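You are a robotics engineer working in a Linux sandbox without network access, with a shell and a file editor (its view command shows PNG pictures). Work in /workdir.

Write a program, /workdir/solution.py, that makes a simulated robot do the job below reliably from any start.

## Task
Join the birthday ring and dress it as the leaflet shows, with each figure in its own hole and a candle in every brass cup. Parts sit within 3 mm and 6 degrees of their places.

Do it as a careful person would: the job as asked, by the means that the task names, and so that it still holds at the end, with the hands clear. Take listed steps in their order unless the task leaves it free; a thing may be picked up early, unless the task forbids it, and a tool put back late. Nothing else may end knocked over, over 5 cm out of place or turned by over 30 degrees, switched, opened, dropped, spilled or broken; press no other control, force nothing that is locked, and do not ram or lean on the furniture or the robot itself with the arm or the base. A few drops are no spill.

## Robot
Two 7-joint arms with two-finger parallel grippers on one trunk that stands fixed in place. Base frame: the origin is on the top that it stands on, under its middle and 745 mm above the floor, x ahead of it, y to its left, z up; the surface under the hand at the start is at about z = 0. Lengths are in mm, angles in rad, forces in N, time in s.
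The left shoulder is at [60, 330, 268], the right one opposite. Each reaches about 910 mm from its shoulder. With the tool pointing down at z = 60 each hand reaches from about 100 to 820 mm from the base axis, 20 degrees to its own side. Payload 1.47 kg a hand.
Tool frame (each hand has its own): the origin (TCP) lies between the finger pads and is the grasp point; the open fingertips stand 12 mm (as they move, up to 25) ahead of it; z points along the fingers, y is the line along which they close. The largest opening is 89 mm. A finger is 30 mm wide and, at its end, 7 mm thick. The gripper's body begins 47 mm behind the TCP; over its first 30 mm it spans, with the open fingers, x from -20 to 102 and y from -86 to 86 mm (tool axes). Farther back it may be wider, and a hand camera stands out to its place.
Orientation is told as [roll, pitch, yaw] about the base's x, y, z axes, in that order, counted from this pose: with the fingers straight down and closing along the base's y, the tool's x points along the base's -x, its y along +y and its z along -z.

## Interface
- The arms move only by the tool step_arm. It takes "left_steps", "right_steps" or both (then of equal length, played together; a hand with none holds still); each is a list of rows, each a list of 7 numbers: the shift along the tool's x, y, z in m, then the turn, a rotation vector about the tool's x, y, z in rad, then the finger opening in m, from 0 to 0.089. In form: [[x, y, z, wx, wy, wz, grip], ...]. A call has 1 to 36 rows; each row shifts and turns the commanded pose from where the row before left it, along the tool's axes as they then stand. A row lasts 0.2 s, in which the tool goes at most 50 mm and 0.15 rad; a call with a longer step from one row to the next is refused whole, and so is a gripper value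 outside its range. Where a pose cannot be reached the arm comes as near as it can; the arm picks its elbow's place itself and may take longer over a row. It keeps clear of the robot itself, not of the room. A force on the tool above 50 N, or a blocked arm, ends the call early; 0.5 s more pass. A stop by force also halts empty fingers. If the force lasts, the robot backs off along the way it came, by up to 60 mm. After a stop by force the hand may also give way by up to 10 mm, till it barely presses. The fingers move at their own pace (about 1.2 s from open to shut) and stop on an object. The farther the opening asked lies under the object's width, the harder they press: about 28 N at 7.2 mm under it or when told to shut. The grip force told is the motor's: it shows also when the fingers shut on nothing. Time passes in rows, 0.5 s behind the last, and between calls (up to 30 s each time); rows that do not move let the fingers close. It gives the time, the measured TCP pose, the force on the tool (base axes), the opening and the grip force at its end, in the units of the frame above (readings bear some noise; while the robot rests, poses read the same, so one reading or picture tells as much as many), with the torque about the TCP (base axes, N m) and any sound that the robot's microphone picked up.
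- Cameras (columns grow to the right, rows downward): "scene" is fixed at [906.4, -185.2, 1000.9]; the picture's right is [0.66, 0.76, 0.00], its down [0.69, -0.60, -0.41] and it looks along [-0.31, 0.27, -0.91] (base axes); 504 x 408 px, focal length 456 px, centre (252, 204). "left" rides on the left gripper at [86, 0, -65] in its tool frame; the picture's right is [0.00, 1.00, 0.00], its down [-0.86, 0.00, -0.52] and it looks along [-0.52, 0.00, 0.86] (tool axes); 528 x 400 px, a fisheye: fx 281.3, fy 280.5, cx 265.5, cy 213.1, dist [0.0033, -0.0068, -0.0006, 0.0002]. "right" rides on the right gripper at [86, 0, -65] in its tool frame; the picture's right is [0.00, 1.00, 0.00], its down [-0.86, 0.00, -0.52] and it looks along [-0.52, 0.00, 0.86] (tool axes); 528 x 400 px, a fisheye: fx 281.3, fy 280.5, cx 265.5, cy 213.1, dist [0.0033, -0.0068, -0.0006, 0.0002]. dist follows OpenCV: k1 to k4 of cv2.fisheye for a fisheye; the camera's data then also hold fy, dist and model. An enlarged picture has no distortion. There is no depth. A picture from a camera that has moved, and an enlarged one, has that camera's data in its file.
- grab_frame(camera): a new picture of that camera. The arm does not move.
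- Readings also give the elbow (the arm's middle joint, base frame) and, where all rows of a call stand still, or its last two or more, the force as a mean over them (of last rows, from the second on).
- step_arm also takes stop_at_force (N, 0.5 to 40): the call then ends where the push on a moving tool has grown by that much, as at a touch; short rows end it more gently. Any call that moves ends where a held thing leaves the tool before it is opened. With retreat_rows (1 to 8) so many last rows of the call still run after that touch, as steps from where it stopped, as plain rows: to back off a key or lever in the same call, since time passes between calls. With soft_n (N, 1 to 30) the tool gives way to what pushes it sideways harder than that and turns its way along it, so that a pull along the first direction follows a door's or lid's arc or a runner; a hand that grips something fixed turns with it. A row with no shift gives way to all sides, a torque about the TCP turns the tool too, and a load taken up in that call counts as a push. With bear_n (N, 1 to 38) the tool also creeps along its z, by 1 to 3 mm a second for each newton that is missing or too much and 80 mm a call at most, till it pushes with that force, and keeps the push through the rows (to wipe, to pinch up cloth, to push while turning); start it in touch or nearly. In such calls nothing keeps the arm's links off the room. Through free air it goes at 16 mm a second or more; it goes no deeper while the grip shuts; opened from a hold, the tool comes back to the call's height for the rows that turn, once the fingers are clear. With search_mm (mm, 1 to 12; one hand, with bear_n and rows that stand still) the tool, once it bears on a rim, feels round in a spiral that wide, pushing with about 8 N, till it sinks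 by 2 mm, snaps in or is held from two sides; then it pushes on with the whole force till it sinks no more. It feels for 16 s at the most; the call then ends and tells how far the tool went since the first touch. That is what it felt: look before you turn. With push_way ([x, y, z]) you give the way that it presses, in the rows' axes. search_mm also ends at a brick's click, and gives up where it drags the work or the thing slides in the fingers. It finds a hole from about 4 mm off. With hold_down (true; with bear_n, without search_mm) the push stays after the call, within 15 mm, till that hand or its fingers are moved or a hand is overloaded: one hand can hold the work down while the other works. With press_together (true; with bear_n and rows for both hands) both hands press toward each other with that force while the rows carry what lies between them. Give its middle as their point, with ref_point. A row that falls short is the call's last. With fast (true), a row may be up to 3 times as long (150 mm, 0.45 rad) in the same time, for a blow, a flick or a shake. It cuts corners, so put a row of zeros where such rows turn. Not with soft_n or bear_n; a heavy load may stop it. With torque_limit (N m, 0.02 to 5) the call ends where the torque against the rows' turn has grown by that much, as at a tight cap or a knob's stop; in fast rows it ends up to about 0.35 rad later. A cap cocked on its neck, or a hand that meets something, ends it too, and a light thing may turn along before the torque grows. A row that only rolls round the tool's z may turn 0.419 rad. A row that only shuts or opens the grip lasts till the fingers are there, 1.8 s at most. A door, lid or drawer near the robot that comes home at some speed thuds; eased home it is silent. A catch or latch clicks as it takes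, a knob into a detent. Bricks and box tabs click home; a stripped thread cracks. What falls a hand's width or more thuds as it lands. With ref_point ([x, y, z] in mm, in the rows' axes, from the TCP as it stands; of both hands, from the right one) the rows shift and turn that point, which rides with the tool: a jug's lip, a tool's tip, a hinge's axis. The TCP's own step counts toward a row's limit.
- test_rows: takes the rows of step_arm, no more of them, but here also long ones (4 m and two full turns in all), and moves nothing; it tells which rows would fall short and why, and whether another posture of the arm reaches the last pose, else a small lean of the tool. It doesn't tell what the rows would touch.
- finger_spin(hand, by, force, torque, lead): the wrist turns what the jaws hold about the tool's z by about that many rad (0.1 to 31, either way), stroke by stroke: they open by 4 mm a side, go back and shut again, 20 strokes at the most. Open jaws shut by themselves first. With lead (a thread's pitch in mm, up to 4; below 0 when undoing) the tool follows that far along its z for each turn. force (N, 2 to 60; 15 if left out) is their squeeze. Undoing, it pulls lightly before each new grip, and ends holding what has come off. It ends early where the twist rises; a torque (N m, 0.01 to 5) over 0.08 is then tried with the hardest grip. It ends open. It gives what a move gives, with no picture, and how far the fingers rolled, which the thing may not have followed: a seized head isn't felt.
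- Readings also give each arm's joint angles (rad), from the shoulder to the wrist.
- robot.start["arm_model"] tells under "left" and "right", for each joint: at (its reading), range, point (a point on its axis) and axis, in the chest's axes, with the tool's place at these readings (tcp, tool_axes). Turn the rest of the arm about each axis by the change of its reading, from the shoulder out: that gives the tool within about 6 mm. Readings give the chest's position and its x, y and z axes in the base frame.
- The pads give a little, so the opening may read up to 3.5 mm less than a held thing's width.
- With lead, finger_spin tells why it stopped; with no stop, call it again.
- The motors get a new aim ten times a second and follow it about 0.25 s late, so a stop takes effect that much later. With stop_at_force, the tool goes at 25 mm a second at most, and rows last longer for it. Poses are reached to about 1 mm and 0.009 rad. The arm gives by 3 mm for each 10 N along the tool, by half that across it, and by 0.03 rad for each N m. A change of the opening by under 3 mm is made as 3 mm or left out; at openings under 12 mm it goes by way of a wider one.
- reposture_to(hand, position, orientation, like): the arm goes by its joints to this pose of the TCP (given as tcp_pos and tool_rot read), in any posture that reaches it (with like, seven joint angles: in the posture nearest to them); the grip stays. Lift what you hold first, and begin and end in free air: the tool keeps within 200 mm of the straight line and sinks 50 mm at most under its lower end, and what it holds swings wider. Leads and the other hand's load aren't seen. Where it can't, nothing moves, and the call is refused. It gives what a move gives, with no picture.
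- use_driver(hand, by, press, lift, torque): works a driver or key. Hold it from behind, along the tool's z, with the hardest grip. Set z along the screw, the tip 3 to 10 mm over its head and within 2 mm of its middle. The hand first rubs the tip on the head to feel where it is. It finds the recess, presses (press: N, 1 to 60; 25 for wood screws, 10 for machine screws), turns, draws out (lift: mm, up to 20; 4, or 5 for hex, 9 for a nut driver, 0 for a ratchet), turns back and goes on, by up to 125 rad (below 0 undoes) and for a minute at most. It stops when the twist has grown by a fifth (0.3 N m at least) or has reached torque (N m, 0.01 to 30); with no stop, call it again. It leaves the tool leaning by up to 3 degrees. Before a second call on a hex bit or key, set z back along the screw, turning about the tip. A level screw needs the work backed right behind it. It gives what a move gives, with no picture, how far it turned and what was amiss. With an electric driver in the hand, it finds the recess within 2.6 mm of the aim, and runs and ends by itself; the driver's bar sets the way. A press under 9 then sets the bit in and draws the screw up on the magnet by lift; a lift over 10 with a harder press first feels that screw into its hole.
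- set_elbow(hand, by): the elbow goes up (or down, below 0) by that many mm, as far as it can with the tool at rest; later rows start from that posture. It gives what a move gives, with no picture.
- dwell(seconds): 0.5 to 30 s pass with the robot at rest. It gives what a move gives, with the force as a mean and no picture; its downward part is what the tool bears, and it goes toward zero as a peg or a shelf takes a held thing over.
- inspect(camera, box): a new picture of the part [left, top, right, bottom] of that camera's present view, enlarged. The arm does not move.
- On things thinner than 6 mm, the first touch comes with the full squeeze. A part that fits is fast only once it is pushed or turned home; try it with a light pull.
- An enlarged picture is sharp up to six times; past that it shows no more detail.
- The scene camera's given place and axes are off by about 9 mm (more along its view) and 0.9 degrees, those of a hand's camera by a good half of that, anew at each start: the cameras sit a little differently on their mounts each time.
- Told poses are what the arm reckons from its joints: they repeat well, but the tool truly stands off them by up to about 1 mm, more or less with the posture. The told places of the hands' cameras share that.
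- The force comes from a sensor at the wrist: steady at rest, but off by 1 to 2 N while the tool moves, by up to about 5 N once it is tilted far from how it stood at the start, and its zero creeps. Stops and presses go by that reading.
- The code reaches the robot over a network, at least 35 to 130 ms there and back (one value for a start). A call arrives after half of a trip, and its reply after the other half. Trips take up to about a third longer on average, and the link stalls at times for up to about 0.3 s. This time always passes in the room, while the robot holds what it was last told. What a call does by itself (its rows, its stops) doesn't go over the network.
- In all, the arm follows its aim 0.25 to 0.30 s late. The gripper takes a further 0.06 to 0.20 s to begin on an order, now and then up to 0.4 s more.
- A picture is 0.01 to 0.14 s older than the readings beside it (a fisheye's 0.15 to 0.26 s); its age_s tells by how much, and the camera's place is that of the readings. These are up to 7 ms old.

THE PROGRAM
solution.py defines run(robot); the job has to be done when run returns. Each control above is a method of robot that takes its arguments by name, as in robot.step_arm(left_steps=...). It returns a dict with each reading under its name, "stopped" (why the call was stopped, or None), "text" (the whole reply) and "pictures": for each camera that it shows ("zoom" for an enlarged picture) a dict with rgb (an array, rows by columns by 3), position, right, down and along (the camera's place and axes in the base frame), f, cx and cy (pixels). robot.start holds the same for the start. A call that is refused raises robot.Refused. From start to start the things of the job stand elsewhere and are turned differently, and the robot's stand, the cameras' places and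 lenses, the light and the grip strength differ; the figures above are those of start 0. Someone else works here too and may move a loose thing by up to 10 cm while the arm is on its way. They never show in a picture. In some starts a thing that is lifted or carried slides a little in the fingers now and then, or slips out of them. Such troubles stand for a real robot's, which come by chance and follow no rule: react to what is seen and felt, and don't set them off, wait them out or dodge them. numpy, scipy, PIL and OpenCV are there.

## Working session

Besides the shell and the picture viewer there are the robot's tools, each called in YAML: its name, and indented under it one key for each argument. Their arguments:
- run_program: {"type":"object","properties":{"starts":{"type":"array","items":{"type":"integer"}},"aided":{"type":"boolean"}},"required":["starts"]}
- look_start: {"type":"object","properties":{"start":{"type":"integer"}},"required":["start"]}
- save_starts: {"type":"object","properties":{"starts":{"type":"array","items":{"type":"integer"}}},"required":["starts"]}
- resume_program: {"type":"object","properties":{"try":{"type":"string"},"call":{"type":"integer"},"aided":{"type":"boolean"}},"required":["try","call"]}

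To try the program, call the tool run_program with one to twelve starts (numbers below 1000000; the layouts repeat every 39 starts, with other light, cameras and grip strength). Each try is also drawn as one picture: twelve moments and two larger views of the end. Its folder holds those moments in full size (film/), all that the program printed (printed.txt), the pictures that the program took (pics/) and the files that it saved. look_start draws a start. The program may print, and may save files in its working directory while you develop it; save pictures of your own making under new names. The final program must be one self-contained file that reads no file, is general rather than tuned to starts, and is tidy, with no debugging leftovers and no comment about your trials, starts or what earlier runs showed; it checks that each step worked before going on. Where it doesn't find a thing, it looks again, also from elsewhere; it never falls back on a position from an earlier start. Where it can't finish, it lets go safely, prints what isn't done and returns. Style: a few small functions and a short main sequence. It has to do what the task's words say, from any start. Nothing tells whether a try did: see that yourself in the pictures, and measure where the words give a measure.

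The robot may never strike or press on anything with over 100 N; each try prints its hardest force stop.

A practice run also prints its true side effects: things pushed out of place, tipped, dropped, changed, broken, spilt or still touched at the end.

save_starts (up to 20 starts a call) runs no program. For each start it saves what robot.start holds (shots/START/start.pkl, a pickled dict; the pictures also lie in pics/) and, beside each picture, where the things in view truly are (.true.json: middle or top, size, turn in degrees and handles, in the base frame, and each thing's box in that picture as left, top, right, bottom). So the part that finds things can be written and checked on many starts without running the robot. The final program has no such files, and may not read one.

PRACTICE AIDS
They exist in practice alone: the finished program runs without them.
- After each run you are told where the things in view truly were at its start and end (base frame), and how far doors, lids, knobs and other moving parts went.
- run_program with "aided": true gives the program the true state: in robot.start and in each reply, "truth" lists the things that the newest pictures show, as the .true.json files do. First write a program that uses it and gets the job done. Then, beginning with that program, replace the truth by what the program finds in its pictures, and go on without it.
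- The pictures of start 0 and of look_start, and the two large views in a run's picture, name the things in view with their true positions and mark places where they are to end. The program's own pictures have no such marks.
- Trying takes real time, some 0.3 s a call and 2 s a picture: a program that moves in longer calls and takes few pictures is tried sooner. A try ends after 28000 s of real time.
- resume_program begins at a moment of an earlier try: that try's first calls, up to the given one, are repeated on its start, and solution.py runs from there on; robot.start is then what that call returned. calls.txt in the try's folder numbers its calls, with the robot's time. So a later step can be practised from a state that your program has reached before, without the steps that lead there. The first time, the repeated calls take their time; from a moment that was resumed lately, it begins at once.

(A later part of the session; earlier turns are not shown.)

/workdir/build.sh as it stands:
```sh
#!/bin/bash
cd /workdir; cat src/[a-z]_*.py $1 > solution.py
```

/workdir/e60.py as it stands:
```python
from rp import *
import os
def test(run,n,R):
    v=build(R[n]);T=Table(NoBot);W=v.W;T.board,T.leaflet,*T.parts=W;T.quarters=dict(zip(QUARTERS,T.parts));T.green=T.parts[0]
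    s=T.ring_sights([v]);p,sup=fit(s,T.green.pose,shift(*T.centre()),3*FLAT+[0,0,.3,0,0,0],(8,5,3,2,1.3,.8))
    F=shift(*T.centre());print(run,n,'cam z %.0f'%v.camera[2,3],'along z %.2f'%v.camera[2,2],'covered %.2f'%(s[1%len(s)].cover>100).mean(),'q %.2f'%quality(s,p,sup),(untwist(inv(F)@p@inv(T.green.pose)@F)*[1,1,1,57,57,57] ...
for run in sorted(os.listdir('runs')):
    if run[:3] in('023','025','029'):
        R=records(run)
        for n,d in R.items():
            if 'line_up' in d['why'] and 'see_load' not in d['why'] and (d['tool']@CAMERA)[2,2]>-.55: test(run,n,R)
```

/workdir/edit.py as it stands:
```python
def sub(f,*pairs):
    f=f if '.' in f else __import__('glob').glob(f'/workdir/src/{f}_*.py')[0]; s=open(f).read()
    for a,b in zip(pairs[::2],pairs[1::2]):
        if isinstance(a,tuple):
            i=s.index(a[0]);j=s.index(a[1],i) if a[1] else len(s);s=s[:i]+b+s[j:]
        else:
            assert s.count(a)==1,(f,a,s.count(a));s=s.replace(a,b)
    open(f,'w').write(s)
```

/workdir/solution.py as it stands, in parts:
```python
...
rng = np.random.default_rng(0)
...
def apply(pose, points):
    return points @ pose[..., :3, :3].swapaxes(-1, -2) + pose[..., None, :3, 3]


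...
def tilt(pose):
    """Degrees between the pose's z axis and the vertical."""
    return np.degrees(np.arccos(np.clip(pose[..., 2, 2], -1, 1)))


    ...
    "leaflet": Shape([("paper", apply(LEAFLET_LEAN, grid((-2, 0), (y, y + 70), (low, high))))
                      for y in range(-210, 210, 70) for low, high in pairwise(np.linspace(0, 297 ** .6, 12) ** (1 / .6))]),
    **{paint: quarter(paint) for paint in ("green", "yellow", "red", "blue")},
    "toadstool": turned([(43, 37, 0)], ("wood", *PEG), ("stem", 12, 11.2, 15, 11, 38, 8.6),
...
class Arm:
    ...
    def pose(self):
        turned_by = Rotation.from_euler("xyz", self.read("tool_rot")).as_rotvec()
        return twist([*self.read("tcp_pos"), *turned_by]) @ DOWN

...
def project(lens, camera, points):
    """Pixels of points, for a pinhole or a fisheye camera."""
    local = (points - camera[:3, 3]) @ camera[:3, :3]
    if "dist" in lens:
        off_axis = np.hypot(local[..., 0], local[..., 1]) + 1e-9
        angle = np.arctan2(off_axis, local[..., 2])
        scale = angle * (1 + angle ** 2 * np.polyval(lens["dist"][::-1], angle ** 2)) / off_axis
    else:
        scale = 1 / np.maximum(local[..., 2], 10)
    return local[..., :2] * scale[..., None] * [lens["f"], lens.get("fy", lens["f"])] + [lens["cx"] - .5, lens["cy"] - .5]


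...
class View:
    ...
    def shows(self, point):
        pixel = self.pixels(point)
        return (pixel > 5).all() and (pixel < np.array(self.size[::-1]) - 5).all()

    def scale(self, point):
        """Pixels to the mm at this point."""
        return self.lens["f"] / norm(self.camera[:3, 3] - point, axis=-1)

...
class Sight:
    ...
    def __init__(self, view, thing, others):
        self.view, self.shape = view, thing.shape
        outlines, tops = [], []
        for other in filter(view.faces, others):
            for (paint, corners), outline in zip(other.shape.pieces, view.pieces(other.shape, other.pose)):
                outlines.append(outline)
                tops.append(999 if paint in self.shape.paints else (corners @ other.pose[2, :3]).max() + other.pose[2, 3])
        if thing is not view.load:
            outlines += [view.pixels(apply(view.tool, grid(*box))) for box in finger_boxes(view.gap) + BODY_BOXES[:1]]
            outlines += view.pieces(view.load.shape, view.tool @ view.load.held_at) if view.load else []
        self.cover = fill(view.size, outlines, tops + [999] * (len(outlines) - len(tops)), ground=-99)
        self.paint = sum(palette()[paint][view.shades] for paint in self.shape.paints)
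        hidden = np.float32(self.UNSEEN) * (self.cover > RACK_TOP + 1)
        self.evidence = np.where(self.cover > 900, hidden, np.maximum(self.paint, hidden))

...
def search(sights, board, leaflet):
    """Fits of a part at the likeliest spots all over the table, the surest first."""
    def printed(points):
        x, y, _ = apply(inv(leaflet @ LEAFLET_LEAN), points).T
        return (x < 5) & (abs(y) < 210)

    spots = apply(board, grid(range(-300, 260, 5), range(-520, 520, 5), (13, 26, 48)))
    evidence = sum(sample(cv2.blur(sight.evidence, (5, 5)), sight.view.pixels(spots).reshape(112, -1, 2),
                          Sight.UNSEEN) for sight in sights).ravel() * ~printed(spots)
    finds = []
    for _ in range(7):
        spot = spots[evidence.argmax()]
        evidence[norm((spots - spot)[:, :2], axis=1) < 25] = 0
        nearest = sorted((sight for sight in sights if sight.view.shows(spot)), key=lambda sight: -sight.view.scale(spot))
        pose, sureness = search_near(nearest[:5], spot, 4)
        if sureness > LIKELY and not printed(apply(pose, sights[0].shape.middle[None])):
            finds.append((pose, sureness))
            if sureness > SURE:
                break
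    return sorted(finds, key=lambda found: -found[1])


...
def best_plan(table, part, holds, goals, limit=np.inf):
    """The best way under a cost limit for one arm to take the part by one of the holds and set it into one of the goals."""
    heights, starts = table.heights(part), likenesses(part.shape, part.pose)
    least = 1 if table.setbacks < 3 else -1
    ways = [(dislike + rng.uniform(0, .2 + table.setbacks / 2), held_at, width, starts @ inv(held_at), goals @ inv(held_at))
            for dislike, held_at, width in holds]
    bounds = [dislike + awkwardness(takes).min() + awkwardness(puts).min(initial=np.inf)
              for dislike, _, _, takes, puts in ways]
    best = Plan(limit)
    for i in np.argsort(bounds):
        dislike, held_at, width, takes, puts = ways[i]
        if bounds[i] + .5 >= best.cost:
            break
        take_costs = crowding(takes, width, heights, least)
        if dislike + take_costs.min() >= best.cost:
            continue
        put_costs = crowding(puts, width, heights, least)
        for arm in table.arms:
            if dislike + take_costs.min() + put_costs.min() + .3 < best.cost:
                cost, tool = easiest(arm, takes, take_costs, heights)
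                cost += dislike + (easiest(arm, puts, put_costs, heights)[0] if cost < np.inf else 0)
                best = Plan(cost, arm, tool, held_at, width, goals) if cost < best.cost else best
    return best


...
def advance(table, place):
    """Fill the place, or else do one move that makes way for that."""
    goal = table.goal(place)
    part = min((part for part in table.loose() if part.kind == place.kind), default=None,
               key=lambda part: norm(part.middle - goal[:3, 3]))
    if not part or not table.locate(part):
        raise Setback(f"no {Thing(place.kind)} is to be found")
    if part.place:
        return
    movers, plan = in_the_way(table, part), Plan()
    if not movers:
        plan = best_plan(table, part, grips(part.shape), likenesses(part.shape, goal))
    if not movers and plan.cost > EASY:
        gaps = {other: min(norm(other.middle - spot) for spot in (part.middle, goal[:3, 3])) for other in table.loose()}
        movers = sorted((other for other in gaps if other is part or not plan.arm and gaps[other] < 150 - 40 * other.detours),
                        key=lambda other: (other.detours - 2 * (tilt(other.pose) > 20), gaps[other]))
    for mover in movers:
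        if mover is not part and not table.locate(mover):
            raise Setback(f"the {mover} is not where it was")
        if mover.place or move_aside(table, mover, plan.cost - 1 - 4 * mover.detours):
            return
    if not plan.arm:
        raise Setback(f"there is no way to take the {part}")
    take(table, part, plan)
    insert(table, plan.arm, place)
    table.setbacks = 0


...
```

```bash
cd /workdir && export OMP_NUM_THREADS=1 && python3 - <<'E'
from edit import sub
sub('a','''                      for y in range(-210, 210, 70) for low, high in pairwise(''','''                      for y in range(-210, 210, 70)
                      for low, high in pairwise(''')
sub('c','''    return local[..., :2] * scale[..., None] * [lens["f"], lens.get("fy", lens["f"])] + [lens["cx"] - .5, lens["cy"] - .5]''',
'''    focal, centre = [lens["f"], lens.get("fy", lens["f"])], [lens["cx"] - .5, lens["cy"] - .5]
    return local[..., :2] * scale[..., None] * focal + centre''',
'''                tops.append(999 if paint in self.shape.paints else (corners @ other.pose[2, :3]).max() + other.pose[2, 3])''',
'''                tops.append(999 if paint in self.shape.paints else apply(other.pose, corners)[:, 2].max())''')
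sub('d','''        nearest = sorted((sight for sight in sights if sight.view.shows(spot)), key=lambda sight: -sight.view.scale(spot))''',
'''        nearest = sorted((sight for sight in sights if sight.view.shows(spot)),
                         key=lambda sight: -sight.view.scale(spot))''')
sub('f','''"""The best way under a cost limit for one arm to take the part by one of the holds and set it into one of the goals."""''',
'''"""The best way, under a cost limit, for an arm to take the part by one of the holds to one of the goals."""''',
'''    ways = [(dislike + rng.uniform(0, .2 + table.setbacks / 2), held_at, width, starts @ inv(held_at), goals @ inv(held_at))
            for dislike, held_at, width in holds]''','''    whim = .2 + table.setbacks / 2
    ways = [(dislike + rng.uniform(0, whim), held_at, width, starts @ inv(held_at), goals @ inv(held_at))
            for dislike, held_at, width in holds]''',
('        movers = sorted((other for other in gaps','    for mover in movers'),
'''        near = [other for other in gaps if other is part or not plan.arm and gaps[other] < 150 - 40 * other.detours]
        movers = sorted(near, key=lambda other: (other.detours - 2 * (tilt(other.pose) > 20), gaps[other]))
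''')
E
./build.sh; python3 -c "import solution"; awk 'length>120' solution.py | wc -l; python3 e60.py | tail -3; cp solution.py tmp/final_031.py
```

```text
0
029_start169 110 cam z 71 along z -0.16 covered 0.24 q 0.87 [ 0.2 -0.1 -0.1 -0.   0.   0.1]
029_start175 129 cam z 96 along z -0.32 covered 0.21 q 0.91 [-2.7 -1.1  0.3 -0.   0.   0.9]
029_start182 194 cam z 82 along z -0.15 covered 0.17 q 0.89 [ 0.8  0.1  0.5 -0.   0.   0.1]
```

run_program:
  starts: [221]

```text
start 221: the program ran to its end; ended at 1671 s after 764 calls; force stops 0; side effects: none; picture: runs/031_start221/film.png
truly, at the start (base frame, mm): yellow ring quarter middle [469.0, -265.0, 19.0], turned 90.0 degrees; red ring quarter middle [598.0, -309.0, 19.0], turned -81.0 degrees; blue ring quarter middle [341.0, -365.0, 19.0], turned -41.0 degrees; brass candle cup middle [640.0, -116.0, 14.0], turned 11.0 degrees; brass candle cup middle [397.0, 329.0, 14.0], turned -137.0 degrees; brass candle cup middle [459.0, 333.0, 14.0], turned 97.0 degrees; brass candle cup middle [593.0, 336.0, 14.0], turned 123.0 degrees; birthday candle middle [370.0, 94.0, 49.0], turned 90.0 degrees; birthday candle middle [369.0, 147.0, 49.0], turned 91.0 degrees; birthday candle middle [370.0, 202.0, 49.0], turned 90.0 degrees; birthday candle middle [370.0, 256.0, 49.0], turned 90.0 degrees; turned toadstool figure middle [504.0, 184.0, 38.0], turned 179.0 degrees; turned fir figure middle [481.0, 60.0, 44.0], turned 125.0 degrees; turned acorn figure middle [419.0, 224.0, 39.0], turned 68.0 degrees; turned gnome figure middle [395.0, 159.0, 29.0], turned -1.0 degrees; green ring quarter middle [375.0, -50.0, 19.0], turned 90.0 degrees
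truly, at the end (base frame, mm): yellow ring quarter middle [448.0, -121.0, 19.0], turned -180.0 degrees; red ring quarter middle [518.0, -50.0, 19.0], turned -90.0 degrees; blue ring quarter middle [447.0, 20.0, 19.0], turned 0.0 degrees; brass candle cup middle [374.0, -21.0, 31.0], turned 33.0 degrees; brass candle cup middle [418.0, -124.0, 31.0], turned -154.0 degrees; brass candle cup middle [521.0, -81.0, 31.0], turned 67.0 degrees; brass candle cup middle [478.0, 23.0, 31.0], turned 84.0 degrees; birthday candle middle [374.0, -20.0, 71.0], turned 77.0 degrees; birthday candle middle [418.0, -125.0, 71.0], turned 85.0 degrees; birthday candle middle [521.0, -81.0, 71.0], turned 26.0 degrees; birthday candle middle [478.0, 22.0, 71.0], turned 93.0 degrees; turned toadstool figure middle [375.0, -81.0, 46.0], turned 137.0 degrees; turned fir figure middle [478.0, -124.0, 52.0], turned 105.0 degrees; turned acorn figure middle [521.0, -20.0, 47.0], turned 24.0 degrees; turned gnome figure middle [417.0, 23.0, 53.0], turned -51.0 degrees
```

run_program:
  starts: [400,401,402,403,404,405,406,407,408,409,410,411]

```text
start 400: the program ran to its end; ended at 1768 s after 787 calls; force stops 0; side effects: none; picture: runs/032_start400/film.png
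truly, at the start (base frame, mm): yellow ring quarter middle [567.0, -308.0, 19.0], turned -101.0 degrees; red ring quarter middle [685.0, -17.0, 19.0], turned -153.0 degrees; blue ring quarter middle [474.0, -215.0, 19.0], turned 90.0 degrees; brass candle cup middle [672.0, 121.0, 24.0], turned 3.0 degrees; brass candle cup middle [624.0, 199.0, 24.0], turned 41.0 degrees; brass candle cup middle [646.0, 384.0, 13.0], turned -38.0 degrees; brass candle cup middle [609.0, 309.0, 23.0], turned 69.0 degrees; birthday candle middle [470.0, 144.0, 49.0], turned 90.0 degrees; birthday candle middle [470.0, 198.0, 49.0], turned 90.0 degrees; birthday candle middle [470.0, 252.0, 49.0], turned 90.0 degrees; birthday candle middle [470.0, 306.0, 49.0], turned 90.0 degrees; turned toadstool figure middle [543.0, 336.0, 38.0], turned -107.0 degrees; turned fir figure middle [547.0, 88.0, 44.0], turned -133.0 degrees; turned acorn figure middle [523.0, 403.0, 30.0], turned -41.0 degrees; turned gnome figure middle [506.0, 214.0, 45.0], turned -126.0 degrees; birthday ring leaflet middle [287.0, 22.0, 133.0], turned 95.0 degrees
truly, at the end (base frame, mm): yellow ring quarter middle [546.0, -69.0, 19.0], turned -180.0 degrees; red ring quarter middle [616.0, 2.0, 19.0], turned -90.0 degrees; blue ring quarter middle [545.0, 71.0, 19.0], turned 0.0 degrees; brass candle cup middle [473.0, 31.0, 31.0], turned 6.0 degrees; brass candle cup middle [516.0, -71.0, 31.0], turned -142.0 degrees; brass candle cup middle [575.0, 74.0, 31.0], turned -161.0 degrees; brass candle cup middle [619.0, -29.0, 31.0], turned 18.0 degrees; birthday candle middle [473.0, 31.0, 71.0], turned 77.0 degrees; birthday candle middle [515.0, -72.0, 71.0], turned 79.0 degrees; birthday candle middle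 [619.0, -29.0, 71.0], turned 90.0 degrees; birthday candle middle [575.0, 74.0, 71.0], turned 72.0 degrees; turned toadstool figure middle [472.0, -29.0, 46.0], turned -167.0 degrees; turned fir figure middle [576.0, -71.0, 52.0], turned -177.0 degrees; turned acorn figure middle [619.0, 32.0, 47.0], turned -93.0 degrees; turned gnome figure middle [515.0, 74.0, 53.0], turned -135.0 degrees
Setback: the cup is not where it was.

start 401: the program ran to its end; ended at 1655 s after 768 calls; force stops 0; side effects: none; picture: runs/032_start401/film.png
truly, at the start (base frame, mm): yellow ring quarter middle [469.0, -165.0, 19.0], turned 90.0 degrees; red ring quarter middle [595.0, -169.0, 19.0], turned -10.0 degrees; blue ring quarter middle [346.0, -174.0, 19.0], turned -103.0 degrees; brass candle cup middle [617.0, 38.0, 23.0], turned 102.0 degrees; brass candle cup middle [601.0, 327.0, 23.0], turned 56.0 degrees; brass candle cup middle [412.0, 319.0, 23.0], turned -24.0 degrees; brass candle cup middle [491.0, 306.0, 23.0], turned 131.0 degrees; birthday candle middle [370.0, 194.0, 49.0], turned 90.0 degrees; birthday candle middle [370.0, 248.0, 49.0], turned 90.0 degrees; birthday candle middle [370.0, 302.0, 49.0], turned 90.0 degrees; birthday candle middle [370.0, 356.0, 49.0], turned 90.0 degrees; turned toadstool figure middle [415.0, 255.0, 38.0], turned -116.0 degrees; turned fir figure middle [440.0, 131.0, 44.0], turned -64.0 degrees; turned acorn figure middle [588.0, 435.0, 30.0], turned -156.0 degrees; turned gnome figure middle [511.0, 411.0, 45.0], turned 143.0 degrees; green ring quarter middle [375.0, 50.0, 19.0], turned 90.0 degrees
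truly, at the end (base frame, mm): yellow ring quarter middle [445.0, -20.0, 19.0], turned -179.0 degrees; red ring quarter middle [514.0, 51.0, 19.0], turned -89.0 degrees; blue ring quarter middle [442.0, 120.0, 19.0], turned 0.0 degrees; brass candle cup middle [415.0, -23.0, 31.0], turned 114.0 degrees; brass candle cup middle [472.0, 123.0, 31.0], turned 9.0 degrees; brass candle cup middle [370.0, 79.0, 31.0], turned -21.0 degrees; brass candle cup middle [517.0, 21.0, 31.0], turned -111.0 degrees; birthday candle middle [371.0, 79.0, 71.0], turned 79.0 degrees; birthday candle middle [415.0, -23.0, 71.0], turned -40.0 degrees; birthday candle middle [517.0, 21.0, 71.0], turned 32.0 degrees; birthday candle middle [472.0, 123.0, 71.0], turned 86.0 degrees; turned toadstool figure middle [371.0, 19.0, 46.0], turned 54.0 degrees; turned fir figure middle [475.0, -23.0, 52.0], turned -73.0 degrees; turned acorn figure middle [516.0, 81.0, 47.0], turned 138.0 degrees; turned gnome figure middle [412.0, 123.0, 53.0], turned 101.0 degrees
Setback: the cup has slipped.

start 402: the program ran to its end; ended at 1495 s after 681 calls; force stops 0; side effects: none; picture: runs/032_start402/film.png
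truly, at the start (base frame, mm): yellow ring quarter middle [469.0, -265.0, 19.0], turned 90.0 degrees; red ring quarter middle [612.0, -226.0, 19.0], turned -40.0 degrees; blue ring quarter middle [374.0, -265.0, 19.0], turned 90.0 degrees; brass candle cup middle [596.0, -27.0, 23.0], turned 166.0 degrees; brass candle cup middle [590.0, 152.0, 23.0], turned -85.0 degrees; brass candle cup middle [597.0, 259.0, 23.0], turned 147.0 degrees; brass candle cup middle [542.0, 317.0, 23.0], turned 0.0 degrees; birthday candle middle [370.0, 94.0, 49.0], turned 90.0 degrees; birthday candle middle [370.0, 148.0, 49.0], turned 90.0 degrees; birthday candle middle [370.0, 202.0, 49.0], turned 90.0 degrees; birthday candle middle [370.0, 256.0, 49.0], turned 90.0 degrees; turned toadstool figure middle [422.0, 174.0, 38.0], turned -100.0 degrees; turned fir figure middle [331.0, 99.0, 44.0], turned -87.0 degrees; turned acorn figure middle [411.0, 334.0, 30.0], turned 7.0 degrees; turned gnome figure middle [478.0, 303.0, 45.0], turned -123.0 degrees; green ring quarter middle [375.0, -50.0, 19.0], turned 90.0 degrees
truly, at the end (base frame, mm): yellow ring quarter middle [444.0, -120.0, 19.0], turned 180.0 degrees; red ring quarter middle [515.0, -50.0, 19.0], turned -91.0 degrees; blue ring quarter middle [445.0, 21.0, 19.0], turned -1.0 degrees; brass candle cup middle [371.0, -20.0, 31.0], turned 164.0 degrees; brass candle cup middle [414.0, -123.0, 31.0], turned -136.0 degrees; brass candle cup middle [518.0, -81.0, 31.0], turned 88.0 degrees; brass candle cup middle [476.0, 23.0, 31.0], turned -38.0 degrees; birthday candle middle [372.0, -20.0, 71.0], turned 101.0 degrees; birthday candle middle [413.0, -123.0, 71.0], turned 140.0 degrees; birthday candle middle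 [518.0, -80.0, 71.0], turned 97.0 degrees; birthday candle middle [476.0, 23.0, 71.0], turned 38.0 degrees; turned toadstool figure middle [371.0, -80.0, 46.0], turned -127.0 degrees; turned fir figure middle [474.0, -122.0, 52.0], turned -127.0 degrees; turned acorn figure middle [518.0, -20.0, 47.0], turned -26.0 degrees; turned gnome figure middle [415.0, 24.0, 53.0], turned -143.0 degrees

start 403: the program ran to its end; ended at 1621 s after 703 calls; force stops 0; side effects: none; picture: runs/032_start403/film.png
truly, at the start (base frame, mm): yellow ring quarter middle [469.0, -265.0, 19.0], turned 90.0 degrees; red ring quarter middle [610.0, -240.0, 19.0], turned 35.0 degrees; blue ring quarter middle [364.0, -324.0, 19.0], turned 69.0 degrees; brass candle cup middle [626.0, 85.0, 23.0], turned -31.0 degrees; brass candle cup middle [506.0, 145.0, 23.0], turned 121.0 degrees; brass candle cup middle [601.0, 259.0, 23.0], turned 111.0 degrees; brass candle cup middle [597.0, 319.0, 23.0], turned -98.0 degrees; birthday candle middle [370.0, 94.0, 49.0], turned 90.0 degrees; birthday candle middle [370.0, 148.0, 49.0], turned 90.0 degrees; birthday candle middle [370.0, 202.0, 49.0], turned 90.0 degrees; birthday candle middle [370.0, 256.0, 49.0], turned 90.0 degrees; turned toadstool figure middle [410.0, 348.0, 29.0], turned 113.0 degrees; turned fir figure middle [287.0, 53.0, 28.0], turned 96.0 degrees; turned acorn figure middle [493.0, 291.0, 39.0], turned -93.0 degrees; turned gnome figure middle [408.0, 146.0, 45.0], turned 92.0 degrees; green ring quarter middle [375.0, -50.0, 19.0], turned 90.0 degrees
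truly, at the end (base frame, mm): yellow ring quarter middle [446.0, -121.0, 19.0], turned -180.0 degrees; red ring quarter middle [516.0, -49.0, 19.0], turned -89.0 degrees; blue ring quarter middle [445.0, 20.0, 19.0], turned 1.0 degrees; brass candle cup middle [416.0, -124.0, 31.0], turned -83.0 degrees; brass candle cup middle [373.0, -20.0, 31.0], turned 73.0 degrees; brass candle cup middle [519.0, -79.0, 31.0], turned 82.0 degrees; brass candle cup middle [475.0, 23.0, 31.0], turned -141.0 degrees; birthday candle middle [373.0, -20.0, 71.0], turned 79.0 degrees; birthday candle middle [416.0, -124.0, 71.0], turned 76.0 degrees; birthday candle middle [519.0, -79.0, 71.0], turned 66.0 degrees; birthday candle middle [476.0, 24.0, 71.0], turned 40.0 degrees; turned toadstool figure middle [373.0, -81.0, 46.0], turned 66.0 degrees; turned fir figure middle [476.0, -124.0, 52.0], turned 135.0 degrees; turned acorn figure middle [519.0, -19.0, 47.0], turned -122.0 degrees; turned gnome figure middle [415.0, 22.0, 53.0], turned 74.0 degrees

start 404: the program ran to its end; ended at 1605 s after 713 calls; force stops 0; side effects: none; picture: runs/032_start404/film.png
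truly, at the start (base frame, mm): yellow ring quarter middle [575.0, -366.0, 19.0], turned -36.0 degrees; red ring quarter middle [706.0, -274.0, 19.0], turned -89.0 degrees; blue ring quarter middle [447.0, -300.0, 19.0], turned -96.0 degrees; brass candle cup middle [614.0, 21.0, 23.0], turned 150.0 degrees; brass candle cup middle [650.0, 148.0, 25.0], turned 90.0 degrees; brass candle cup middle [535.0, 292.0, 23.0], turned 94.0 degrees; brass candle cup middle [485.0, 308.0, 23.0], turned 121.0 degrees; birthday candle middle [470.0, 94.0, 49.0], turned 90.0 degrees; birthday candle middle [470.0, 148.0, 49.0], turned 90.0 degrees; birthday candle middle [470.0, 202.0, 49.0], turned 90.0 degrees; birthday candle middle [470.0, 256.0, 49.0], turned 90.0 degrees; turned toadstool figure middle [669.0, 317.0, 38.0], turned 141.0 degrees; turned fir figure middle [718.0, -120.0, 44.0], turned -152.0 degrees; turned acorn figure middle [604.0, 308.0, 39.0], turned -150.0 degrees; turned gnome figure middle [607.0, 169.0, 45.0], turned -168.0 degrees; birthday ring leaflet middle [285.0, -57.0, 133.0], turned 90.0 degrees
truly, at the end (base frame, mm): yellow ring quarter middle [546.0, -121.0, 19.0], turned -180.0 degrees; red ring quarter middle [616.0, -50.0, 19.0], turned -90.0 degrees; blue ring quarter middle [545.0, 20.0, 19.0], turned 0.0 degrees; brass candle cup middle [473.0, -21.0, 31.0], turned 159.0 degrees; brass candle cup middle [516.0, -124.0, 31.0], turned 38.0 degrees; brass candle cup middle [618.0, -80.0, 31.0], turned 19.0 degrees; brass candle cup middle [575.0, 23.0, 31.0], turned 78.0 degrees; birthday candle middle [473.0, -21.0, 71.0], turned 76.0 degrees; birthday candle middle [516.0, -124.0, 71.0], turned 42.0 degrees; birthday candle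 middle [618.0, -80.0, 71.0], turned 48.0 degrees; birthday candle middle [575.0, 23.0, 71.0], turned 50.0 degrees; turned toadstool figure middle [473.0, -81.0, 46.0], turned 56.0 degrees; turned fir figure middle [576.0, -124.0, 52.0], turned 173.0 degrees; turned acorn figure middle [618.0, -20.0, 47.0], turned 156.0 degrees; turned gnome figure middle [515.0, 22.0, 53.0], turned 169.0 degrees

start 405: the program ran to its end; ended at 1631 s after 723 calls; force stops 0; side effects: none; picture: runs/032_start405/film.png
truly, at the start (base frame, mm): yellow ring quarter middle [569.0, -265.0, 19.0], turned 90.0 degrees; red ring quarter middle [707.0, -92.0, 19.0], turned -21.0 degrees; blue ring quarter middle [414.0, -357.0, 18.0], turned -80.0 degrees; brass candle cup middle [706.0, 142.0, 23.0], turned 36.0 degrees; brass candle cup middle [569.0, 352.0, 14.0], turned -51.0 degrees; brass candle cup middle [650.0, 202.0, 25.0], turned 90.0 degrees; brass candle cup middle [663.0, 288.0, 23.0], turned 99.0 degrees; birthday candle middle [470.0, 94.0, 49.0], turned 90.0 degrees; birthday candle middle [470.0, 148.0, 49.0], turned 90.0 degrees; birthday candle middle [470.0, 202.0, 49.0], turned 90.0 degrees; birthday candle middle [470.0, 256.0, 49.0], turned 90.0 degrees; turned toadstool figure middle [560.0, 202.0, 40.0], turned 90.0 degrees; turned fir figure middle [606.0, 87.0, 44.0], turned -97.0 degrees; turned acorn figure middle [487.0, 337.0, 30.0], turned 87.0 degrees; turned gnome figure middle [541.0, 298.0, 45.0], turned -95.0 degrees; green ring quarter middle [475.0, -50.0, 19.0], turned 90.0 degrees
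truly, at the end (base frame, mm): yellow ring quarter middle [547.0, -120.0, 19.0], turned -180.0 degrees; red ring quarter middle [616.0, -49.0, 19.0], turned -90.0 degrees; blue ring quarter middle [546.0, 21.0, 19.0], turned 0.0 degrees; brass candle cup middle [516.0, -123.0, 31.0], turned -6.0 degrees; brass candle cup middle [577.0, 24.0, 31.0], turned -98.0 degrees; brass candle cup middle [473.0, -19.0, 31.0], turned 21.0 degrees; brass candle cup middle [619.0, -79.0, 31.0], turned 79.0 degrees; birthday candle middle [473.0, -19.0, 71.0], turned 76.0 degrees; birthday candle middle [516.0, -123.0, 71.0], turned 85.0 degrees; birthday candle middle [620.0, -79.0, 71.0], turned 42.0 degrees; birthday candle middle [577.0, 24.0, 71.0], turned 42.0 degrees; turned toadstool figure middle [473.0, -80.0, 46.0], turned 53.0 degrees; turned fir figure middle [577.0, -123.0, 52.0], turned -128.0 degrees; turned acorn figure middle [619.0, -19.0, 47.0], turned 37.0 degrees; turned gnome figure middle [517.0, 24.0, 53.0], turned -139.0 degrees

start 406: the program ran to its end; ended at 1498 s after 673 calls; force stops 0; side effects: none; picture: runs/032_start406/film.png
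truly, at the start (base frame, mm): yellow ring quarter middle [569.0, -265.0, 19.0], turned 90.0 degrees; red ring quarter middle [707.0, -224.0, 19.0], turned -33.0 degrees; blue ring quarter middle [462.0, -238.0, 19.0], turned -70.0 degrees; brass candle cup middle [425.0, 104.0, 23.0], turned 51.0 degrees; brass candle cup middle [618.0, 283.0, 23.0], turned -138.0 degrees; brass candle cup middle [691.0, 283.0, 23.0], turned 147.0 degrees; brass candle cup middle [505.0, 165.0, 23.0], turned -6.0 degrees; birthday candle middle [470.0, 94.0, 49.0], turned 90.0 degrees; birthday candle middle [470.0, 148.0, 49.0], turned 90.0 degrees; birthday candle middle [470.0, 202.0, 49.0], turned 90.0 degrees; birthday candle middle [470.0, 256.0, 49.0], turned 90.0 degrees; turned toadstool figure middle [521.0, 329.0, 29.0], turned -136.0 degrees; turned fir figure middle [701.0, -117.0, 44.0], turned -130.0 degrees; turned acorn figure middle [675.0, 347.0, 30.0], turned 9.0 degrees; turned gnome figure middle [505.0, 276.0, 45.0], turned 171.0 degrees; birthday ring leaflet middle [285.0, -50.0, 133.0], turned 90.0 degrees
truly, at the end (base frame, mm): yellow ring quarter middle [545.0, -121.0, 19.0], turned 179.0 degrees; red ring quarter middle [616.0, -51.0, 19.0], turned -90.0 degrees; blue ring quarter middle [546.0, 20.0, 19.0], turned -1.0 degrees; brass candle cup middle [473.0, -19.0, 31.0], turned 33.0 degrees; brass candle cup middle [619.0, -82.0, 31.0], turned 171.0 degrees; brass candle cup middle [576.0, 22.0, 31.0], turned 100.0 degrees; brass candle cup middle [515.0, -122.0, 31.0], turned -69.0 degrees; birthday candle middle [473.0, -19.0, 71.0], turned 75.0 degrees; birthday candle middle [516.0, -122.0, 71.0], turned 87.0 degrees; birthday candle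 middle [619.0, -82.0, 71.0], turned 49.0 degrees; birthday candle middle [576.0, 22.0, 71.0], turned 59.0 degrees; turned toadstool figure middle [473.0, -79.0, 46.0], turned 165.0 degrees; turned fir figure middle [575.0, -124.0, 52.0], turned -157.0 degrees; turned acorn figure middle [619.0, -21.0, 47.0], turned -46.0 degrees; turned gnome figure middle [516.0, 23.0, 53.0], turned 160.0 degrees

start 407: the program ran to its end; ended at 1689 s after 706 calls; force stops 0; side effects: none; picture: runs/032_start407/film.png
truly, at the start (base frame, mm): yellow ring quarter middle [564.0, -266.0, 19.0], turned 80.0 degrees; red ring quarter middle [721.0, -244.0, 19.0], turned 96.0 degrees; blue ring quarter middle [474.0, -215.0, 19.0], turned 90.0 degrees; brass candle cup middle [746.0, 237.0, 13.0], turned 85.0 degrees; brass candle cup middle [610.0, 223.0, 23.0], turned -123.0 degrees; brass candle cup middle [703.0, 291.0, 23.0], turned -11.0 degrees; brass candle cup middle [615.0, 290.0, 23.0], turned 147.0 degrees; birthday candle middle [470.0, 144.0, 49.0], turned 90.0 degrees; birthday candle middle [470.0, 198.0, 49.0], turned 90.0 degrees; birthday candle middle [470.0, 252.0, 49.0], turned 90.0 degrees; birthday candle middle [470.0, 306.0, 49.0], turned 90.0 degrees; turned toadstool figure middle [522.0, 267.0, 38.0], turned 135.0 degrees; turned fir figure middle [658.0, 66.0, 44.0], turned 133.0 degrees; turned acorn figure middle [652.0, 353.0, 39.0], turned 151.0 degrees; turned gnome figure middle [552.0, 427.0, 12.0], turned -5.0 degrees; birthday ring leaflet middle [279.0, 26.0, 133.0], turned 94.0 degrees
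truly, at the end (base frame, mm): yellow ring quarter middle [546.0, -73.0, 19.0], turned -180.0 degrees; red ring quarter middle [615.0, -2.0, 19.0], turned -89.0 degrees; blue ring quarter middle [543.0, 67.0, 19.0], turned 1.0 degrees; brass candle cup middle [618.0, -33.0, 31.0], turned 9.0 degrees; brass candle cup middle [471.0, 27.0, 31.0], turned -169.0 degrees; brass candle cup middle [573.0, 71.0, 31.0], turned -51.0 degrees; brass candle cup middle [516.0, -76.0, 31.0], turned 96.0 degrees; birthday candle middle [471.0, 26.0, 71.0], turned 75.0 degrees; birthday candle middle [516.0, -77.0, 71.0], turned 51.0 degrees; birthday candle middle [618.0, -33.0, 71.0], turned 43.0 degrees; birthday candle middle [573.0, 71.0, 71.0], turned 30.0 degrees; turned toadstool figure middle [471.0, -33.0, 46.0], turned 94.0 degrees; turned fir figure middle [575.0, -76.0, 52.0], turned 100.0 degrees; turned acorn figure middle [617.0, 28.0, 47.0], turned 98.0 degrees; turned gnome figure middle [513.0, 69.0, 53.0], turned 112.0 degrees

start 408: the program ran to its end; ended at 1556 s after 737 calls; force stops 0; side effects: none; picture: runs/032_start408/film.png
truly, at the start (base frame, mm): yellow ring quarter middle [469.0, -195.0, 19.0], turned -166.0 degrees; red ring quarter middle [675.0, -307.0, 19.0], turned 54.0 degrees; blue ring quarter middle [383.0, -344.0, 19.0], turned 168.0 degrees; brass candle cup middle [615.0, 61.0, 23.0], turned -65.0 degrees; brass candle cup middle [480.0, 349.0, 14.0], turned 68.0 degrees; brass candle cup middle [469.0, 217.0, 23.0], turned 20.0 degrees; brass candle cup middle [460.0, 293.0, 23.0], turned 111.0 degrees; birthday candle middle [420.0, 94.0, 49.0], turned 90.0 degrees; birthday candle middle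 [420.0, 148.0, 49.0], turned 90.0 degrees; birthday candle middle [420.0, 202.0, 49.0], turned 90.0 degrees; birthday candle middle [420.0, 256.0, 49.0], turned 90.0 degrees; turned toadstool figure middle [577.0, 302.0, 38.0], turned 150.0 degrees; turned fir figure middle [495.0, 21.0, 44.0], turned 26.0 degrees; turned acorn figure middle [547.0, 235.0, 39.0], turned 87.0 degrees; turned gnome figure middle [653.0, 188.0, 45.0], turned -45.0 degrees; birthday ring leaflet middle [251.0, -3.0, 133.0], turned 91.0 degrees
truly, at the end (base frame, mm): yellow ring quarter middle [497.0, -120.0, 19.0], turned -179.0 degrees; red ring quarter middle [566.0, -48.0, 19.0], turned -89.0 degrees; blue ring quarter middle [495.0, 21.0, 19.0], turned 1.0 degrees; brass candle cup middle [423.0, -20.0, 31.0], turned -92.0 degrees; brass candle cup middle [525.0, 24.0, 31.0], turned 39.0 degrees; brass candle cup middle [466.0, -123.0, 31.0], turned -7.0 degrees; brass candle cup middle [569.0, -79.0, 31.0], turned 60.0 degrees; birthday candle middle [423.0, -20.0, 71.0], turned 71.0 degrees; birthday candle middle [466.0, -122.0, 71.0], turned 84.0 degrees; birthday candle middle [569.0, -79.0, 71.0], turned 81.0 degrees; birthday candle middle [524.0, 24.0, 71.0], turned 48.0 degrees; turned toadstool figure middle [423.0, -80.0, 46.0], turned 82.0 degrees; turned fir figure middle [527.0, -122.0, 52.0], turned 7.0 degrees; turned acorn figure middle [569.0, -18.0, 47.0], turned 54.0 degrees; turned gnome figure middle [465.0, 24.0, 53.0], turned -91.0 degrees

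start 409: the program ran to its end; ended at 2942 s after 1164 calls; force stops 0; side effects: br cup1 on the floor; picture: runs/032_start409/film.png
truly, at the start (base frame, mm): yellow ring quarter middle [519.0, -265.0, 19.0], turned 90.0 degrees; red ring quarter middle [686.0, -278.0, 18.0], turned 70.0 degrees; blue ring quarter middle [409.0, -218.0, 19.0], turned -123.0 degrees; brass candle cup middle [711.0, -31.0, 14.0], turned -85.0 degrees; brass candle cup middle [652.0, 198.0, 23.0], turned 80.0 degrees; brass candle cup middle [535.0, 158.0, 24.0], turned -144.0 degrees; brass candle cup middle [650.0, 334.0, 14.0], turned 53.0 degrees; birthday candle middle [420.0, 94.0, 49.0], turned 90.0 degrees; birthday candle middle [420.0, 148.0, 49.0], turned 90.0 degrees; birthday candle middle [420.0, 202.0, 49.0], turned 90.0 degrees; birthday candle middle [420.0, 256.0, 49.0], turned 90.0 degrees; turned toadstool figure middle [514.0, 334.0, 29.0], turned 96.0 degrees; turned fir figure middle [668.0, -96.0, 44.0], turned -149.0 degrees; turned acorn figure middle [466.0, 352.0, 14.0], turned 14.0 degrees; turned gnome figure middle [551.0, 267.0, 45.0], turned 149.0 degrees; green ring quarter middle [425.0, -50.0, 19.0], turned 90.0 degrees
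truly, at the end (base frame, mm): yellow ring quarter middle [496.0, -121.0, 19.0], turned -180.0 degrees; red ring quarter middle [566.0, -50.0, 19.0], turned -90.0 degrees; blue ring quarter middle [495.0, 20.0, 19.0], turned 0.0 degrees; brass candle cup middle [1349.0, 194.0, -732.0], turned -164.0 degrees; brass candle cup middle [466.0, -124.0, 31.0], turned 14.0 degrees; brass candle cup middle [422.0, -20.0, 31.0], turned -172.0 degrees; brass candle cup middle [568.0, -80.0, 31.0], turned -22.0 degrees; birthday candle middle [420.0, 94.0, 49.0], turned 90.0 degrees; birthday candle middle [420.0, 148.0, 49.0], turned 90.0 degrees; birthday candle middle [420.0, 202.0, 49.0], turned 90.0 degrees; birthday candle middle [420.0, 256.0, 49.0], turned 90.0 degrees; turned toadstool figure middle [514.0, 334.0, 29.0], turned 96.0 degrees; turned fir figure middle [668.0, -96.0, 44.0], turned -149.0 degrees; turned acorn figure middle [466.0, 352.0, 14.0], turned 14.0 degrees; turned gnome figure middle [551.0, 267.0, 45.0], turned 149.0 degrees
Setback: the cup has slipped.
Setback: no cup is to be found.
Setback: no cup is to be found.
Setback: no cup is to be found.
Setback: no cup is to be found.
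Setback: no cup is to be found.
Setback: the cup is gone from its place.
Setback: no cup is to be found.
Setback: no cup is to be found.
Setback: no cup is to be found.
Not done: the cup at the blue quarter.
Not done: the toadstool at the green quarter.
Not done: the fir at the yellow quarter.
Not done: the acorn at the red quarter.
Not done: the gnome at the blue quarter.
Not done: the candle at the green quarter.
Not done: the candle at the yellow quarter.
Not done: the candle at the red quarter.
Not done: the candle at the blue quarter.

start 410: the program ran to its end; ended at 1995 s after 828 calls; force stops 0; side effects: none; picture: runs/032_start410/film.png
truly, at the start (base frame, mm): yellow ring quarter middle [698.0, -457.0, 19.0], turned 41.0 degrees; red ring quarter middle [706.0, -266.0, 19.0], turned 48.0 degrees; blue ring quarter middle [472.0, -338.0, 19.0], turned 60.0 degrees; brass candle cup middle [763.0, -145.0, 14.0], turned 68.0 degrees; brass candle cup middle [687.0, 250.0, 14.0], turned 26.0 degrees; brass candle cup middle [696.0, 49.0, 23.0], turned 168.0 degrees; brass candle cup middle [596.0, 229.0, 14.0], turned -52.0 degrees; birthday candle middle [470.0, -6.0, 49.0], turned 90.0 degrees; birthday candle middle [470.0, 48.0, 49.0], turned 90.0 degrees; birthday candle middle [470.0, 102.0, 49.0], turned 90.0 degrees; birthday candle middle [470.0, 156.0, 49.0], turned 90.0 degrees; turned toadstool figure middle [594.0, 135.0, 38.0], turned 124.0 degrees; turned fir figure middle [587.0, 25.0, 31.0], turned -121.0 degrees; turned acorn figure middle [698.0, 102.0, 39.0], turned -48.0 degrees; turned gnome figure middle [528.0, 270.0, 12.0], turned 163.0 degrees; green ring quarter middle [475.0, -150.0, 19.0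], turned 90.0 degrees
truly, at the end (base frame, mm): yellow ring quarter middle [547.0, -220.0, 19.0], turned -180.0 degrees; red ring quarter middle [617.0, -149.0, 19.0], turned -90.0 degrees; blue ring quarter middle [545.0, -79.0, 19.0], turned 0.0 degrees; brass candle cup middle [517.0, -223.0, 31.0], turned 8.0 degrees; brass candle cup middle [575.0, -76.0, 31.0], turned 114.0 degrees; brass candle cup middle [472.0, -120.0, 31.0], turned -126.0 degrees; brass candle cup middle [620.0, -180.0, 31.0], turned -47.0 degrees; birthday candle middle [472.0, -121.0, 71.0], turned 72.0 degrees; birthday candle middle [517.0, -223.0, 71.0], turned 52.0 degrees; birthday candle middle [620.0, -180.0, 71.0], turned 33.0 degrees; birthday candle middle [576.0, -76.0, 71.0], turned 44.0 degrees; turned toadstool figure middle [473.0, -180.0, 46.0], turned 74.0 degrees; turned fir figure middle [577.0, -223.0, 52.0], turned 66.0 degrees; turned acorn figure middle [619.0, -119.0, 47.0], turned -53.0 degrees; turned gnome figure middle [515.0, -76.0, 53.0], turned 31.0 degrees
Setback: the cup is not where it was.

start 411: the program ran to its end; ended at 1613 s after 754 calls; force stops 0; side effects: none; picture: runs/032_start411/film.png
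truly, at the start (base frame, mm): yellow ring quarter middle [453.0, -296.0, 19.0], turned 69.0 degrees; red ring quarter middle [595.0, -194.0, 19.0], turned -27.0 degrees; blue ring quarter middle [591.0, -27.0, 19.0], turned 114.0 degrees; brass candle cup middle [587.0, 102.0, 23.0], turned -77.0 degrees; brass candle cup middle [411.0, 290.0, 23.0], turned -84.0 degrees; brass candle cup middle [589.0, 253.0, 23.0], turned -72.0 degrees; brass candle cup middle [512.0, 320.0, 23.0], turned 20.0 degrees; birthday candle middle [370.0, 144.0, 49.0], turned 90.0 degrees; birthday candle middle [370.0, 198.0, 49.0], turned 90.0 degrees; birthday candle middle [370.0, 252.0, 49.0], turned 90.0 degrees; birthday candle middle [370.0, 306.0, 49.0], turned 90.0 degrees; turned toadstool figure middle [412.0, 241.0, 38.0], turned -168.0 degrees; turned fir figure middle [323.0, 237.0, 44.0], turned 89.0 degrees; turned acorn figure middle [596.0, 355.0, 39.0], turned 97.0 degrees; turned gnome figure middle [494.0, 384.0, 36.0], turned -132.0 degrees; birthday ring leaflet middle [188.0, -52.0, 133.0], turned 89.0 degrees
truly, at the end (base frame, mm): yellow ring quarter middle [446.0, -70.0, 19.0], turned 180.0 degrees; red ring quarter middle [517.0, 1.0, 19.0], turned -90.0 degrees; blue ring quarter middle [446.0, 71.0, 19.0], turned 0.0 degrees; brass candle cup middle [372.0, 31.0, 31.0], turned -99.0 degrees; brass candle cup middle [416.0, -73.0, 31.0], turned -90.0 degrees; brass candle cup middle [519.0, -29.0, 31.0], turned -114.0 degrees; brass candle cup middle [477.0, 74.0, 31.0], turned -38.0 degrees; birthday candle middle [372.0, 31.0, 71.0], turned 112.0 degrees; birthday candle middle [416.0, -73.0, 71.0], turned 89.0 degrees; birthday candle middle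 [519.0, -30.0, 71.0], turned 159.0 degrees; birthday candle middle [478.0, 74.0, 71.0], turned 120.0 degrees; turned toadstool figure middle [372.0, -29.0, 46.0], turned -143.0 degrees; turned fir figure middle [476.0, -73.0, 52.0], turned 34.0 degrees; turned acorn figure middle [519.0, 31.0, 47.0], turned 49.0 degrees; turned gnome figure middle [417.0, 74.0, 53.0], turned -173.0 degrees
Setback: the yellow quarter is not where it was.
```

```bash
cd /workdir; ls; cmp solution.py tmp/final_031.py && echo same; ls runs/032_start409; cat runs/032_start409/printed.txt | head -60
```

```text
body.py
build.sh
dev.py
dev_collect.py
dev_rest.py
dev_trace.py
ds.py
e1.py
e10.py
e11.py
e12.py
e13.py
e14.py
e15.py
e16.py
e17.py
e18.py
e19.py
e2.py
e20.py
e21.py
e22.py
e23.py
e24.py
e25.py
e26.py
e27.py
e28.py
e28b.py
e28c.py
e28d.py
e29.py
e3.py
e30.py
e31.py
e32.py
e33.py
e34.py
e35.py
e36.py
e37.py
e38.py
e39.py
e4.py
e40.py
e41.py
e42.py
e43.py
e44.py
e45.py
e46.py
e47.py
e48.py
e49.py
e5.py
e50.py
e51.py
e52.py
e53.py
e54.py
e55.py
e56.py
e57.py
e58.py
e59.py
e6.py
e60.py
e7.py
e8.py
e9.py
edit.py
kin.py
lg.sh
lib0.py
off.py
pics
rp.py
runs
sb.sh
shots
solution.py
src
start0
sv.py
tmp
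tools_sheet.py
traj.py
truth.py
vis0.py
same
calls.txt
film
film.png
pics
printed.txt
solution.py
Setback: the cup has slipped.
Setback: no cup is to be found.
Setback: no cup is to be found.
Setback: no cup is to be found.
Setback: no cup is to be found.
Setback: no cup is to be found.
Setback: the cup is gone from its place.
Setback: no cup is to be found.
Setback: no cup is to be found.
Setback: no cup is to be found.
Not done: the cup at the blue quarter.
Not done: the toadstool at the green quarter.
Not done: the fir at the yellow quarter.
Not done: the acorn at the red quarter.
Not done: the gnome at the blue quarter.
Not done: the candle at the green quarter.
Not done: the candle at the yellow quarter.
Not done: the candle at the red quarter.
Not done: the candle at the blue quarter.
```

```bash
cd /workdir; wc -l src/*.py
```

```text
  216 src/a_model.py
  265 src/b_hand.py
  236 src/c_see.py
   94 src/d_find.py
  251 src/e_table.py
  342 src/f_work.py
 1404 total
```

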